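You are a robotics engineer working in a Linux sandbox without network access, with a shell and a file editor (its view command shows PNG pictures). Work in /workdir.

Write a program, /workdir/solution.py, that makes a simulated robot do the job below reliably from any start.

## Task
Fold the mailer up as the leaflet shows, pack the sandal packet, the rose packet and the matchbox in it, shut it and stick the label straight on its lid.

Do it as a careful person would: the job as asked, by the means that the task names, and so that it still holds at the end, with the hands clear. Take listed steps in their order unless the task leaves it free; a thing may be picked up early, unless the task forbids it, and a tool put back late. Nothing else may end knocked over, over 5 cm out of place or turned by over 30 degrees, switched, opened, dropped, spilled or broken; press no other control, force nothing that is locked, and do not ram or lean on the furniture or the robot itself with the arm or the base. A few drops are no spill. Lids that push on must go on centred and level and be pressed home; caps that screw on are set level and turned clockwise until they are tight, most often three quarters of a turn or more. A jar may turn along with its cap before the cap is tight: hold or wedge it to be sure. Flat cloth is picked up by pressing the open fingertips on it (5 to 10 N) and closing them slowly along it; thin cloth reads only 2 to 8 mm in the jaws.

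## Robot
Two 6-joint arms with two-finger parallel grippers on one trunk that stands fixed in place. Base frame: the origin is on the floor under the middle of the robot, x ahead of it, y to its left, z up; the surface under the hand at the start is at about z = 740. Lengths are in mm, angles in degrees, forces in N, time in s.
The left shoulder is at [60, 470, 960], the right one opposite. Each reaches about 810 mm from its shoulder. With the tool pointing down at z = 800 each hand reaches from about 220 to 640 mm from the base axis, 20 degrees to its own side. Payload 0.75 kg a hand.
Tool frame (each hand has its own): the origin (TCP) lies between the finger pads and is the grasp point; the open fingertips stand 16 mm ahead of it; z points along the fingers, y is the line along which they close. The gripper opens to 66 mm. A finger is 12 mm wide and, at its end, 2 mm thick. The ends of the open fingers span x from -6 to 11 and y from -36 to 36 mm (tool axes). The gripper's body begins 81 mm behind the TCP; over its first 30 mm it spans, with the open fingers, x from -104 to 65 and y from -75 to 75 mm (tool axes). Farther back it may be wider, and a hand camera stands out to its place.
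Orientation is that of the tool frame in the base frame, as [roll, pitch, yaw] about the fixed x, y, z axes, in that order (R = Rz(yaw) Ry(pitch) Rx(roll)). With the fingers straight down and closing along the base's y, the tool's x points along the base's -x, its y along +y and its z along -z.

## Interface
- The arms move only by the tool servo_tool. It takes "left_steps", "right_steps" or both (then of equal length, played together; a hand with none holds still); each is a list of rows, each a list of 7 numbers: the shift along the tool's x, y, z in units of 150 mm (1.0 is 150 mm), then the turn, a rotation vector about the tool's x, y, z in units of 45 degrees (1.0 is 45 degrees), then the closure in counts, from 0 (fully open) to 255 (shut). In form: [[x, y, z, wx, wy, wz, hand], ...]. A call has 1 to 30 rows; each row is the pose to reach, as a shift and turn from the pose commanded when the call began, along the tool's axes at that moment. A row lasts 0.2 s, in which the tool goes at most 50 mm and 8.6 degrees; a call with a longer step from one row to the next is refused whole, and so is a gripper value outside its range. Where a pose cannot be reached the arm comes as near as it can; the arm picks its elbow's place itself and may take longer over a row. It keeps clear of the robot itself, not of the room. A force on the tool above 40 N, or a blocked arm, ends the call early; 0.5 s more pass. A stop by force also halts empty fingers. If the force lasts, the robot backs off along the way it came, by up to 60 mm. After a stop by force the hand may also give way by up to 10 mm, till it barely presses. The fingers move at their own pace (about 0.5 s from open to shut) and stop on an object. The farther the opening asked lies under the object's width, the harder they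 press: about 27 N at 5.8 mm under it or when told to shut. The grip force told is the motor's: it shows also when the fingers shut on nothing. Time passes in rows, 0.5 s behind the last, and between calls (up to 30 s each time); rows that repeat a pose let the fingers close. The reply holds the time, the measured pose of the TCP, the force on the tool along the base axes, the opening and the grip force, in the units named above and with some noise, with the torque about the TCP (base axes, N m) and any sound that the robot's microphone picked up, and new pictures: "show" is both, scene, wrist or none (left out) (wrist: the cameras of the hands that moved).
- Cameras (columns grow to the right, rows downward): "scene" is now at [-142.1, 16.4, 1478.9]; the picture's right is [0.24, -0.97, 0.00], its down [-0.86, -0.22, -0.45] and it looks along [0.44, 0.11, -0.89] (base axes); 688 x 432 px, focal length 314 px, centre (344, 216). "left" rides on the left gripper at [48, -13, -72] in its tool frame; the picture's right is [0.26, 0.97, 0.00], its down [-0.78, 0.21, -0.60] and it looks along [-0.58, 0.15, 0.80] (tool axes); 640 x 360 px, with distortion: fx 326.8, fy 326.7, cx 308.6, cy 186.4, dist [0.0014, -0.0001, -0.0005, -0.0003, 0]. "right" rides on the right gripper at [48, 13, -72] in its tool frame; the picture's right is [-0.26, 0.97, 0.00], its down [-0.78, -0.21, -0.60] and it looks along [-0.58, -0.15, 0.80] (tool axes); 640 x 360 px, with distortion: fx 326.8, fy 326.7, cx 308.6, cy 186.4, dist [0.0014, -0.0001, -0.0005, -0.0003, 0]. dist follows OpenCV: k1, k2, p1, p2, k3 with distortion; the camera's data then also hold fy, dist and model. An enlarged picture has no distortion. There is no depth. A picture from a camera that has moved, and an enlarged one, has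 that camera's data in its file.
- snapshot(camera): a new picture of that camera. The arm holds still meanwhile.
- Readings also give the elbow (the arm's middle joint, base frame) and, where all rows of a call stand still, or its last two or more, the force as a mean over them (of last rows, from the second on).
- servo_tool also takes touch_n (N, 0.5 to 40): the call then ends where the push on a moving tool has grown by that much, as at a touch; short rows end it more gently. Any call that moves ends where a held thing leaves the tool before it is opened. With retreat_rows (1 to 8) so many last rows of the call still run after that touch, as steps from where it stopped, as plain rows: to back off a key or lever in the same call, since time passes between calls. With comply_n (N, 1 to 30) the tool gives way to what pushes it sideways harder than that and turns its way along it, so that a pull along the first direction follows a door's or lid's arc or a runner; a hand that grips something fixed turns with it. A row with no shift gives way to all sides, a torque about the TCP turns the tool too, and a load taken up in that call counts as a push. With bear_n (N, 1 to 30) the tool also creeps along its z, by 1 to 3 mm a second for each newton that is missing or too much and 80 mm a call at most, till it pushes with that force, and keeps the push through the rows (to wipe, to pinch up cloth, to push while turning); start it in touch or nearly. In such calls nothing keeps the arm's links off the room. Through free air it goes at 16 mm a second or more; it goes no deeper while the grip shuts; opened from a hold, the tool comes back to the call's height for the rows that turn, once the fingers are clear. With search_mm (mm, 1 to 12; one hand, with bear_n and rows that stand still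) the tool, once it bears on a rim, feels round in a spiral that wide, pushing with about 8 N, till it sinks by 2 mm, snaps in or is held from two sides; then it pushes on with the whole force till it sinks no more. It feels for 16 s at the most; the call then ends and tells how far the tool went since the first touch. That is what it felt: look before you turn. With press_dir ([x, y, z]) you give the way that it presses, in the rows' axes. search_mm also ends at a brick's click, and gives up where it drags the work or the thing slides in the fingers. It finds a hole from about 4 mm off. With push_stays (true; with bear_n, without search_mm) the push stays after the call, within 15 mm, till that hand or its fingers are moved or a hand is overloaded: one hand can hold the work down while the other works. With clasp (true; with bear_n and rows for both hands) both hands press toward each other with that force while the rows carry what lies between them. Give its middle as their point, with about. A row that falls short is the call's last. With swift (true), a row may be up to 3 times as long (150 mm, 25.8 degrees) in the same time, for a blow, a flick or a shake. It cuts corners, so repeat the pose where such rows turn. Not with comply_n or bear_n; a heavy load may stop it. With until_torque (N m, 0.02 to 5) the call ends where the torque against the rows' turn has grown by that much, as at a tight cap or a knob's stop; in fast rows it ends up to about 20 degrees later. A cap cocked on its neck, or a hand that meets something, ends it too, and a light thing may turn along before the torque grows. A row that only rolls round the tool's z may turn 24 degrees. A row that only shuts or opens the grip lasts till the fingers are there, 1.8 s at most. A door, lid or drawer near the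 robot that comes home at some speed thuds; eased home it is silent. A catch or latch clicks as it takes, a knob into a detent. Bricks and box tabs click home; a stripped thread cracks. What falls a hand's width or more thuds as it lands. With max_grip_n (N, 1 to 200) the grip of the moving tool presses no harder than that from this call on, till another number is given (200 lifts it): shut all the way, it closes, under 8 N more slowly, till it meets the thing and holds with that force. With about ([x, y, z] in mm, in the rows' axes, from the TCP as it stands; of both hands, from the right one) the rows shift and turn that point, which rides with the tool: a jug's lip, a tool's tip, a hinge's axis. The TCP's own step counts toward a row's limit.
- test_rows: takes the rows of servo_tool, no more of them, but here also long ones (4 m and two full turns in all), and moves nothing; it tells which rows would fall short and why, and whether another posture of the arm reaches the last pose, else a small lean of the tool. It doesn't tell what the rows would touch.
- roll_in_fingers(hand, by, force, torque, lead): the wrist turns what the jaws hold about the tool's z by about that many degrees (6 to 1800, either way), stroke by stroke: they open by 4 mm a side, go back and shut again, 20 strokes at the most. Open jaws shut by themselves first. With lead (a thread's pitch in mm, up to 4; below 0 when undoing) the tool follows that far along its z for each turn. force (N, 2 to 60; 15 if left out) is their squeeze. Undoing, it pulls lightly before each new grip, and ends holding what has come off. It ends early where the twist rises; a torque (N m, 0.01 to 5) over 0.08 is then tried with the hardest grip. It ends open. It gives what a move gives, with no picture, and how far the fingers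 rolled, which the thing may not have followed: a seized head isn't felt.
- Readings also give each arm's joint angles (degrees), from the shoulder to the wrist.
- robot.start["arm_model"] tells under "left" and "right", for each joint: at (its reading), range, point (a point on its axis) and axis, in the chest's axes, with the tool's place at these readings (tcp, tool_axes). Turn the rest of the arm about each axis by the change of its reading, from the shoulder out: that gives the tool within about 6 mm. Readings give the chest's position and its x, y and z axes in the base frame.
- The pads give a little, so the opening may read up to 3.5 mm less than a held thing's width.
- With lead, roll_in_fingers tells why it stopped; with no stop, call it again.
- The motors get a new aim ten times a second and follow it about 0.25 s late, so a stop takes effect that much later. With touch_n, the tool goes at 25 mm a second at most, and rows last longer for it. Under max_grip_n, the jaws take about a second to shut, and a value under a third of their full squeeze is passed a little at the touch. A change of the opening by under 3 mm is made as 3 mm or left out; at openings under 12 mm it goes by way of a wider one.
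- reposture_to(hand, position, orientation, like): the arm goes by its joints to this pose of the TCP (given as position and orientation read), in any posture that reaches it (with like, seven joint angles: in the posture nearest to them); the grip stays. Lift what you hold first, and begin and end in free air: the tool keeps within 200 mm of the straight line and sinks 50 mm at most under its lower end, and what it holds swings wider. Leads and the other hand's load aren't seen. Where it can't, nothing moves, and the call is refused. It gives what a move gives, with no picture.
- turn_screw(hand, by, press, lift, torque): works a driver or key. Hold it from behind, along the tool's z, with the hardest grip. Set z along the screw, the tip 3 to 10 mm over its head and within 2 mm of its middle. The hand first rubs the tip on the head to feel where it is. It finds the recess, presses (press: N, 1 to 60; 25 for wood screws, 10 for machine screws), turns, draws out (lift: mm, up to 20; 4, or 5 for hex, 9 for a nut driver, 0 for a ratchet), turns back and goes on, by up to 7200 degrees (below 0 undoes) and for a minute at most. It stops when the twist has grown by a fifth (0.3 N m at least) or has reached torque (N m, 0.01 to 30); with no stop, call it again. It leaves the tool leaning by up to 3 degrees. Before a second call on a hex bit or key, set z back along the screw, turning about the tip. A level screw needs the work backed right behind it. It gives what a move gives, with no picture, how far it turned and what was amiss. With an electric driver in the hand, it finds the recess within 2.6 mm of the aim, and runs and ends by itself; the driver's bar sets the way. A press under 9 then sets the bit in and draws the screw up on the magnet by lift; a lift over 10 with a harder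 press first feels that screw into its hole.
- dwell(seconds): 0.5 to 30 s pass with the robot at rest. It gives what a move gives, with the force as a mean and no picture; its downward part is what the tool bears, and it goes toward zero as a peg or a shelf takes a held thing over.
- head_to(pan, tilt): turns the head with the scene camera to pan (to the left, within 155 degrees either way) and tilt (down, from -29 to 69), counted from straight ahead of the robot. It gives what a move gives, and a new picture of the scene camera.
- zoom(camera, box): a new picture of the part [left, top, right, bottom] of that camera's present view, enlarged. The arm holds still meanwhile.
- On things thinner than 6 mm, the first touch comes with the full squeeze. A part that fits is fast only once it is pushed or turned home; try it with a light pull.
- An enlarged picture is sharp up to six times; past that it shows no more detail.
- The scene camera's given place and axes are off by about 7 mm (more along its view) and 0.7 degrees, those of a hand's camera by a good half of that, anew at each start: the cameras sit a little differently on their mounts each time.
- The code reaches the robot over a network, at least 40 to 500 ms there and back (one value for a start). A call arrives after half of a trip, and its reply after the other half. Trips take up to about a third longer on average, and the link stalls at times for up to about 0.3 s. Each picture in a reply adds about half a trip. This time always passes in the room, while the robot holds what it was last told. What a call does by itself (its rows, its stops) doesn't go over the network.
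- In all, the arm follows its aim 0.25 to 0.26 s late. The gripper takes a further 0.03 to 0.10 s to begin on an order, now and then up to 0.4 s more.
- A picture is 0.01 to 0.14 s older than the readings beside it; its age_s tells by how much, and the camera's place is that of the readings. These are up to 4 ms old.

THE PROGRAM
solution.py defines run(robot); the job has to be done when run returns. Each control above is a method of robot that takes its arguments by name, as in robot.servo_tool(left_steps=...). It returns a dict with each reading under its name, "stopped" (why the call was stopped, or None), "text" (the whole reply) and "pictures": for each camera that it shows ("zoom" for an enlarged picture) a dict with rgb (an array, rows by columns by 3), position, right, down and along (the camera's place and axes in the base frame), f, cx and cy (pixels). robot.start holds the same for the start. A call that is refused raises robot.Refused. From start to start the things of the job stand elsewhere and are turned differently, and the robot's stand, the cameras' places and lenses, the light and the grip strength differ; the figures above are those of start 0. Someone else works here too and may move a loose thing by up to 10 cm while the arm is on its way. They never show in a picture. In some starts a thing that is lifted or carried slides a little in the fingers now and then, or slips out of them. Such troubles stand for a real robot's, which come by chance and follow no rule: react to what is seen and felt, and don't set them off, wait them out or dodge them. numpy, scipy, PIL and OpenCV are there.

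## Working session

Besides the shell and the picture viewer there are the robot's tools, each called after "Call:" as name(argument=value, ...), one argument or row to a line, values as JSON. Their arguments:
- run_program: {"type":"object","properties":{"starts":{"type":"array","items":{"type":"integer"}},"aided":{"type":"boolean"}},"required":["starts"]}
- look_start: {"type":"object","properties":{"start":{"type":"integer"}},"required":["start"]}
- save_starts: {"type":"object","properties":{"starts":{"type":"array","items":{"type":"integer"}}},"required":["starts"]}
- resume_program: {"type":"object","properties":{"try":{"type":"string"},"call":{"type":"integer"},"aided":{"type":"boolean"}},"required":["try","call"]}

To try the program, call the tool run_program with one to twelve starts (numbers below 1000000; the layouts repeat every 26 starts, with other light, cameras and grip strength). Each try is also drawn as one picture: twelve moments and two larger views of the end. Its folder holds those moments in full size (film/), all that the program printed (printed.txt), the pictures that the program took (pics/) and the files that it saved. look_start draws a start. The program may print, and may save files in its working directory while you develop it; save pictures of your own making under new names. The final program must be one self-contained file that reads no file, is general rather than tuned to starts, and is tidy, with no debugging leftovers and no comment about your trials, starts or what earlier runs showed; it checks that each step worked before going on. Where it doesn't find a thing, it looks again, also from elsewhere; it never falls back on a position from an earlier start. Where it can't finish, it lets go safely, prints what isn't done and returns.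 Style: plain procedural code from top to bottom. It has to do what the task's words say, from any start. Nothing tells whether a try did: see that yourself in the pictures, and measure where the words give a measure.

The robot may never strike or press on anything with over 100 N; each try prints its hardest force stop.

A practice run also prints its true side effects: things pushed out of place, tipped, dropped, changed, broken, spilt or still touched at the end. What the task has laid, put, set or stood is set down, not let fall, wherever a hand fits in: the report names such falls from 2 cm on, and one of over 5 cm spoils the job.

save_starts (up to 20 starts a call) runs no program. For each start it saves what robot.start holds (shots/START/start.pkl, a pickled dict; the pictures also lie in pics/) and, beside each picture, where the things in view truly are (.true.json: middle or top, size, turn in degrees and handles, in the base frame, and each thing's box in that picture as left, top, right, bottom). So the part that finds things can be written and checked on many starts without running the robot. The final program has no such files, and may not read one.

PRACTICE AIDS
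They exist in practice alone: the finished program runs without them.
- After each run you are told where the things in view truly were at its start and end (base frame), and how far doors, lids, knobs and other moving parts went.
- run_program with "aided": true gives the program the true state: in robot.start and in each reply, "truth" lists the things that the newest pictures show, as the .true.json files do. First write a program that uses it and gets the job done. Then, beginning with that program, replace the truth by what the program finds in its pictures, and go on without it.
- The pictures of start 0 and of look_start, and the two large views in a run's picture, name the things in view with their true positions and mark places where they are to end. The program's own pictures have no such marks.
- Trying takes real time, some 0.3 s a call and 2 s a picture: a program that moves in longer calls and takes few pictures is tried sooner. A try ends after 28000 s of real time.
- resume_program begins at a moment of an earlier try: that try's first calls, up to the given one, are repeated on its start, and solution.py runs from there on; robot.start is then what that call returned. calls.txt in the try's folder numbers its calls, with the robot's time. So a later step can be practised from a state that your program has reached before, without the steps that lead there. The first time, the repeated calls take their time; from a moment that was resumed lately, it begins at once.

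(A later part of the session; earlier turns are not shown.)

```bash
cd /workdir && wc -l src/*.py dev/*.py && cat src/10_base.py src/15_box.py
```

```text
   278 src/10_base.py
    58 src/15_box.py
   249 src/20_see.py
   147 src/22_track.py
    77 src/24_things.py
    46 src/25_hand.py
   150 src/26_room.py
   245 src/30_fold.py
    58 src/40_pack.py
   125 src/50_shut.py
    69 src/60_label.py
     8 dev/build.py
    69 dev/cal0.py
    49 dev/cal1.py
    13 dev/calls.py
    37 dev/common.py
    62 dev/dry.py
    18 dev/e1.py
     7 dev/e10.py
     6 dev/e11.py
    13 dev/e12.py
    32 dev/e13.py
     8 dev/e14.py
    13 dev/e15.py
     6 dev/e16.py
    17 dev/e17.py
     9 dev/e18.py
     8 dev/e19.py
    41 dev/e2.py
     9 dev/e20.py
    11 dev/e21.py
     5 dev/e22.py
     6 dev/e23.py
     4 dev/e24.py
    14 dev/e25.py
    12 dev/e26.py
     3 dev/e27.py
     2 dev/e28.py
    10 dev/e3.py
     6 dev/e30.py
    12 dev/e4.py
    26 dev/e5.py
    40 dev/e6.py
    41 dev/e7.py
    17 dev/e8.py
     4 dev/e9.py
    46 dev/fingfit.py
    20 dev/geom.py
    58 dev/harness.py
    26 dev/lag.py
    21 dev/load.py
     9 dev/mk.py
    15 dev/mont.py
    10 dev/rect.py
    11 dev/tile.py
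  2356 total
import cv2
import numpy as np
from scipy.ndimage import map_coordinates
from scipy.optimize import least_squares
from scipy.spatial import cKDTree
from scipy.spatial.transform import Rotation

HANDS = ("left", "right")
SIDE = {"left": 1, "right": -1}
TABLE = 740.0
CARD = 1.5
UP = np.array([0.0, 0.0, 1.0])
OPEN, SHUT = 0, 255
TIP = np.array([2.5, 0.0, 16.0])
UPPER_ARM, UPPER_ARM_LEAN, FOREARM, HAND = 305.9, 11.31, 300.0, 199.7
JOINT_LOW = np.array([-172, -100, 6, -170, -100, -171])
JOINT_HIGH = np.array([172, 68, 174, 170, 122, 171])
TOOL_IN_ARM = np.array([[0.0, 0, 1], [0, 1, 0], [-1, 0, 0]])

STIFFNESS = np.array([1.2, 4.6, 4.0, 1.2, 2.0, 0.15])
LAG_MIDDLE = np.array([0.0, -0.45, 0.25, 0.0, -0.3, 0.0])
LAG_SWING = np.array([0.17, 0.68, 0.45, 0.25, 0.25, 0.3])

S = {}


class Failed(Exception):
    """A step of the job could not be done."""


# ---------------------------------------------------------------- geometry

def vec(*a):
    return np.array(a, float)


def unit(v):
    return np.asarray(v, float) / np.linalg.norm(v)


def sin(a):
    return np.sin(np.radians(a))


def cos(a):
    return np.cos(np.radians(a))


def tan(a):
    return np.tan(np.radians(a))


def atan2(y, x):
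    return np.degrees(np.arctan2(y, x))


def wrap(a, period=360):
    return (a + period / 2) % period - period / 2


def rx(a):
    return np.array([[1, 0, 0], [0, cos(a), -sin(a)], [0, sin(a), cos(a)]])


def ry(a):
    return np.array([[cos(a), 0, sin(a)], [0, 1, 0], [-sin(a), 0, cos(a)]])


def rz(a):
    return np.array([[cos(a), -sin(a), 0], [sin(a), cos(a), 0], [0, 0, 1]])


def turn(w):
    return cv2.Rodrigues(np.radians(np.asarray(w, float)))[0]


def turn_of(R):
    return Rotation.from_matrix(R).as_rotvec(degrees=True)


def tool_axes(along, closing):
    """Tool orientation with the fingers along one direction, closing as near as can be along another."""
    z = unit(along)
    y = unit(closing - z * np.dot(closing, z))
    return np.column_stack([np.cross(y, z), y, z])


# ---------------------------------------------------------------- arm kinematics

def shoulder(hand):
    return vec(60, 470 * SIDE[hand], 960)


def forward(hand, q):
    """TCP pose for the joints: waist, shoulder, elbow, forearm roll, wrist pitch, wrist roll."""
    waist = rz(q[0])
    fore = waist @ ry(q[1] + q[2] - 90)
    R = fore @ rx(q[3]) @ ry(q[4]) @ rx(q[5]) @ TOOL_IN_ARM
    elbow = shoulder(hand) + waist @ ry(q[1] + UPPER_ARM_LEAN) @ UP * UPPER_ARM
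    return elbow + fore[:, 0] * FOREARM + R[:, 2] * HAND, R


def inverse(hand, p, R):
    """Joints for a TCP pose, with the elbow up and the wrist bent down."""
    w = p - R[:, 2] * HAND - shoulder(hand)
    d = np.linalg.norm(w)
    at_shoulder = np.degrees(np.arccos(np.clip((UPPER_ARM**2 + d * d - FOREARM**2) / (2 * UPPER_ARM * d), -1, 1)))
    at_elbow = np.degrees(np.arccos(np.clip((UPPER_ARM**2 + FOREARM**2 - d * d) / (2 * UPPER_ARM * FOREARM), -1, 1)))
    q0 = atan2(w[1], w[0])
    q1 = atan2(np.hypot(w[0], w[1]), w[2]) - at_shoulder - UPPER_ARM_LEAN
    q2 = 180 - at_elbow + UPPER_ARM_LEAN
    M = (rz(q0) @ ry(q1 + q2 - 90)).T @ R @ TOOL_IN_ARM.T
    return vec(q0, q1, q2, atan2(M[1, 0], -M[2, 0]), atan2(np.hypot(M[1, 0], M[2, 0]), M[0, 0]), atan2(M[0, 1], M[0, 2]))


def read_pose(reply, hand):
    angles = reply[hand + "_orientation"]
    return vec(*reply[hand + "_position"]), Rotation.from_euler("xyz", angles, degrees=True).as_matrix()


def read_joints(reply, hand):
    return inverse(hand, *read_pose(reply, hand))


def pose_of(hand):
    """Where the TCP truly is."""
    return forward(hand, read_joints(S["reply"], hand) + S["offset"][hand])


def aim_of(hand):
    """Where the TCP is truly told to be."""
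    return forward(hand, S["aim"][hand] + S["offset"][hand])


def joints_for(hand, p, R):
    return inverse(hand, p, R) - S["offset"][hand]


def reachable(hand, p, R):
    q = joints_for(hand, p, R)
    bulk = p + np.array([(-82, 0, -100), (0, 55, -95), (0, -55, -95), (50, 0, -78)]) @ R.T
    off_plate = np.hypot(np.maximum(bulk[:, 0] - 190, 0), np.maximum(bulk[:, 2] - 830, 0)).min() > 36
    return bool(np.all(q > JOINT_LOW + 3) and np.all(q < JOINT_HIGH - 3) and q[2] > 22 and q[4] > 8 and off_plate)


# ---------------------------------------------------------------- moving

def begin(robot):
    S.update(robot=robot, reply=robot.start, offset={h: np.zeros(6) for h in HANDS}, grip={h: OPEN for h in HANDS},
             command={}, aim={}, push={}, heading={}, mount={}, box=vec(360, 0, -90), angles=dict.fromkeys(PANELS, 0.0),
             goods={}, clutter=np.zeros((0, 3)), carrying=None)
    for hand in HANDS:
        take_reading_as_aim(hand)


def take_reading_as_aim(hand):
    S["command"][hand] = S["aim"][hand] = read_joints(S["reply"], hand)
    S["push"][hand], S["heading"][hand] = np.zeros(3), np.zeros(6)


def wind_up(hand, q, push):
    """How far the soft joints must be told past their place for the fingertips to push with that force."""
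    if not push.any():
        return np.zeros(6)
    tips = [p + R @ TIP for p, R in (forward(hand, q + d) for d in np.vstack([np.zeros(6), np.eye(6) * 0.01]))]
    return (np.array(tips[1:]) - tips[0]) @ push / (1000 * np.radians(0.01)) / STIFFNESS


def led(hand, path):
    """Commands for rows: each joint is told ahead of its aim by what load, friction and weight hold it back."""
    before, heading, out = S["aim"][hand] + wind_up(hand, S["aim"][hand], S["push"][hand]), S["heading"][hand], []
    for q, grip, push in path:
        loaded = q + wind_up(hand, q, push)
        heading = np.clip(heading + (loaded - before) / 0.12, -1, 1)
        out.append(dict(command=loaded + LAG_MIDDLE + LAG_SWING * heading, grip=grip, aim=q, push=push, heading=heading))
        before = loaded
    return out


def paced(rows):
    """The hands' rows at equal length, with rows put in wherever a step is longer than the robot takes."""
    out, before = {hand: [] for hand in rows}, {hand: S["command"][hand] for hand in rows}
    for k in range(max(len(path) for path in rows.values())):
        now = {hand: path[min(k, len(path) - 1)] for hand, path in rows.items()}
        ends = [(forward(hand, before[hand]), forward(hand, now[hand]["command"])) for hand in rows]
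        parts = 1 + int(max(max(np.linalg.norm(b[0] - a[0]) / 46, np.linalg.norm(turn_of(a[1].T @ b[1])) / 8) for a, b in ends))
        for hand, row in now.items():
            out[hand] += [dict(row, command=q) for q in np.linspace(before[hand], row["command"], parts + 1)[1:]]
            before[hand] = row["command"]
    return out


def play(rows, show="none", **options):
    """Run rows of (joint aims, closure, push) for one hand or both. Returns why the robot stopped, or None."""
    rows = paced({hand: led(hand, path) for hand, path in rows.items()})
    count = max(len(r) for r in rows.values())
    for first in range(0, count, 30):
        steps, last = {}, {}
        for hand, path in rows.items():
            p0, R0 = forward(hand, S["command"][hand])
            steps[hand + "_steps"] = []
            for last[hand] in path[first:first + 30]:
                p, R = forward(hand, last[hand]["command"])
                row = [*(R0.T @ (p - p0) / 150), *(turn_of(R0.T @ R) / 45), last[hand]["grip"]]
                steps[hand + "_steps"].append([float(x) for x in row])
        reply = S["robot"].servo_tool(show=show if first + 30 >= count else "none", **steps, **options)
        S["reply"] = reply
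        why = reply["stopped"] or next((v for k, v in reply.items() if "out of reach" in k), None)
        for hand in rows:
            for name, value in last[hand].items():
                S[name][hand] = value
            if why:
                take_reading_as_aim(hand)
        if why:
            if reply["stopped"]:
                for hand in set(HANDS) - set(rows):
                    S["command"][hand] = read_joints(reply, hand)
                    if S["push"][hand].any():
                        play({hand: [(S["aim"][hand], S["grip"][hand], S["push"][hand] * share) for share in (0.5, 1, 1)]})
            return why
    return None


def rows_through(hand, poses, step=20.0, grip=None, rest=0):
    """Rows that take the TCP along straight lines through true poses: (position, axes) or (position, axes, push)."""
    grip = S["grip"][hand] if grip is None else grip
    (p0, R0), f0 = aim_of(hand), S["push"][hand]
    rows = []
    for p, R, *push in poses:
        w, f = turn_of(R0.T @ R), push[0] if push else np.zeros(3)
        n = int(max(np.linalg.norm(p - p0) / step, np.linalg.norm(w) / min(5.5, step * 0.7),
                    np.linalg.norm(f - f0) / 4, 0.5) + 0.999)
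        for t in np.arange(1, n + 1) / n:
            rows.append((joints_for(hand, p0 + (p - p0) * t, R0 @ turn(w * t)), grip, f0 + (f - f0) * t))
        p0, R0, f0 = p, R, f
    return rows + rows[-1:] * rest


def rows_along(hand, path, grip=None, rest=0):
    """Rows that take the arm along a closely sampled path of joints, easing in and out."""
    grip = S["grip"][hand] if grip is None else grip
    poses = [forward(hand, q) for q in path]
    cost = np.cumsum([0] + [max(np.linalg.norm(b[0] - a[0]) / 42, np.linalg.norm(turn_of(a[1].T @ b[1])) / 7.2, 1e-6)
                            for a, b in zip(poses, poses[1:])])
    speeds = np.r_[0.5, np.ones(int(cost[-1])), 0.5, 0.2]
    rows = [(vec(*[np.interp(t, cost, joint) for joint in path.T]), grip, np.zeros(3))
            for t in np.cumsum(speeds) / speeds.sum() * cost[-1]]
    return rows + rows[-1:] * rest


def rows_swing(hand, p, R, grip=None, rest=0):
    """Rows that take the arm to a true pose straight by its joints."""
    return rows_along(hand, np.linspace(S["aim"][hand], joints_for(hand, p, R), 20), grip, rest)


def parked(hand):
    return vec(290, 410 * SIDE[hand], 1040), tool_axes(-UP, vec(0, 1, 0))


# ---------------------------------------------------------------- cameras

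def camera_of(picture):
    axes = np.column_stack([picture["right"], picture["down"], picture["along"]])
    return dict(picture, p=vec(*picture["position"]), R=Rotation.from_matrix(axes).as_matrix())


def project(cam, points):
    d = (points - cam["p"]) @ cam["R"]
    x, y = d[..., 0] / d[..., 2], d[..., 1] / d[..., 2]
    if cam.get("dist") is not None:
        k, r = cam["dist"], x * x + y * y
        s = 1 + k[0] * r + k[1] * r * r
        x, y = (x * s + 2 * k[2] * x * y + k[3] * (r + 2 * x * x), y * s + k[2] * (r + 2 * y * y) + 2 * k[3] * x * y)
    return np.stack([cam["cx"] - 0.5 + cam["f"] * x, cam["cy"] - 0.5 + cam.get("fy", cam["f"]) * y], -1)


def nudged(cam, x):
    return dict(cam, p=cam["p"] + x[:3], R=turn(x[3:]) @ cam["R"])


# ---------------------------------------------------------------- the mailer's shape
# Its own axes: x to its right, y from the front wall towards the lid, z up; the origin is its floor's middle.
# Each panel has a parent, a point on its crease, the way it sticks out from there, and its outline, all in the flat blank.

def mirrored(half):
    return half + [(-x, y) for x, y in half[::-1]]


def list_panels():
    notch = [(-9, -92), (-4, -88.5), (4, -88.5), (9, -92)]
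    panels = {
        "floor": (None, (0, 0), (0, 1), mirrored([(85.7, -51), (85.7, 51)])),
        "front": ("floor", (0, -51), (0, -1), mirrored([(11.2, -99), (83.3, -99), (83.3, -51)]) + notch),
        "back": ("floor", (0, 51), (0, 1), mirrored([(83.3, 51), (83.3, 99)])),
        "lid": ("back", (0, 99), (0, 1), mirrored([(78, 99), (78, 198)])),
        "tuck": ("lid", (0, 198), (0, 1), mirrored([(73, 198), (73, 223), (71.6, 232.4), (65.3, 239.3), (55, 241.3)]))}
    ear = [(83.3, 52.5), (127, 53.3), (130.3, 57), (130.3, 82), (105.5, 96), (83.3, 97.5)]
    inner = [(138.7, -49.4), (184.9, -46.3), (184.9, -9.5), (187.8, -9), (187.8, 9), (184.9, 9.5), (184.9, 46.3), (138.7, 49.4)]
    wing = [(78, 99), (80.3, 98.9), (90.7, 102.9), (100.8, 112.3), (109.5, 125.6), (117.5, 143), (117.5, 180.5), (78, 194)]
    for hand, s in SIDE.items():
        for name, parent, crease, outline in (
                ("front ear", "front", 83.3, [(x, -y) for x, y in ear[::-1]]), ("back ear", "back", 83.3, ear),
                ("outer", "floor", 85.7, [(85.7, -52), (133.8, -52), (133.8, 52), (85.7, 52)]),
                ("top", hand + " outer", 133.8, [(133.8, -49.4), (138.7, -49.4), (138.7, 49.4), (133.8, 49.4)]),
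                ("inner", hand + " top", 138.7, inner), ("wing", "lid", 78, wing)):
            panels[hand + " " + name] = (parent, (-s * crease, 0), (-s, 0), [(-s * x, y) for x, y in outline[::-s]])
    return panels


PANELS = list_panels()


def folded(name, angles, points):
    """Where points of a panel, given in the flat blank, lie in the mailer's axes with the creases at these angles."""
    points = np.asarray(points, float)
    while name != "floor":
        parent, crease, out, _ = PANELS[name]
        pivot = vec(*crease, CARD / 2)
        points = (points - pivot) @ turn(np.cross(vec(*out, 0), UP) * angles.get(name, 0.0)).T + pivot
        name = parent
    return points


def place(pose, points):
    """Points in the axes of a thing at pose (x, y, yaw), in the base frame; z counts from the table."""
    return np.asarray(points, float) @ rz(pose[2]).T + vec(pose[0], pose[1], TABLE)


def at(*point):
    """A point in the mailer's axes, in the base frame."""
    return place(S["box"], point)


def way(*direction):
    """A direction in the mailer's axes, in the base frame."""
    return rz(S["box"][2]) @ vec(*direction)
```

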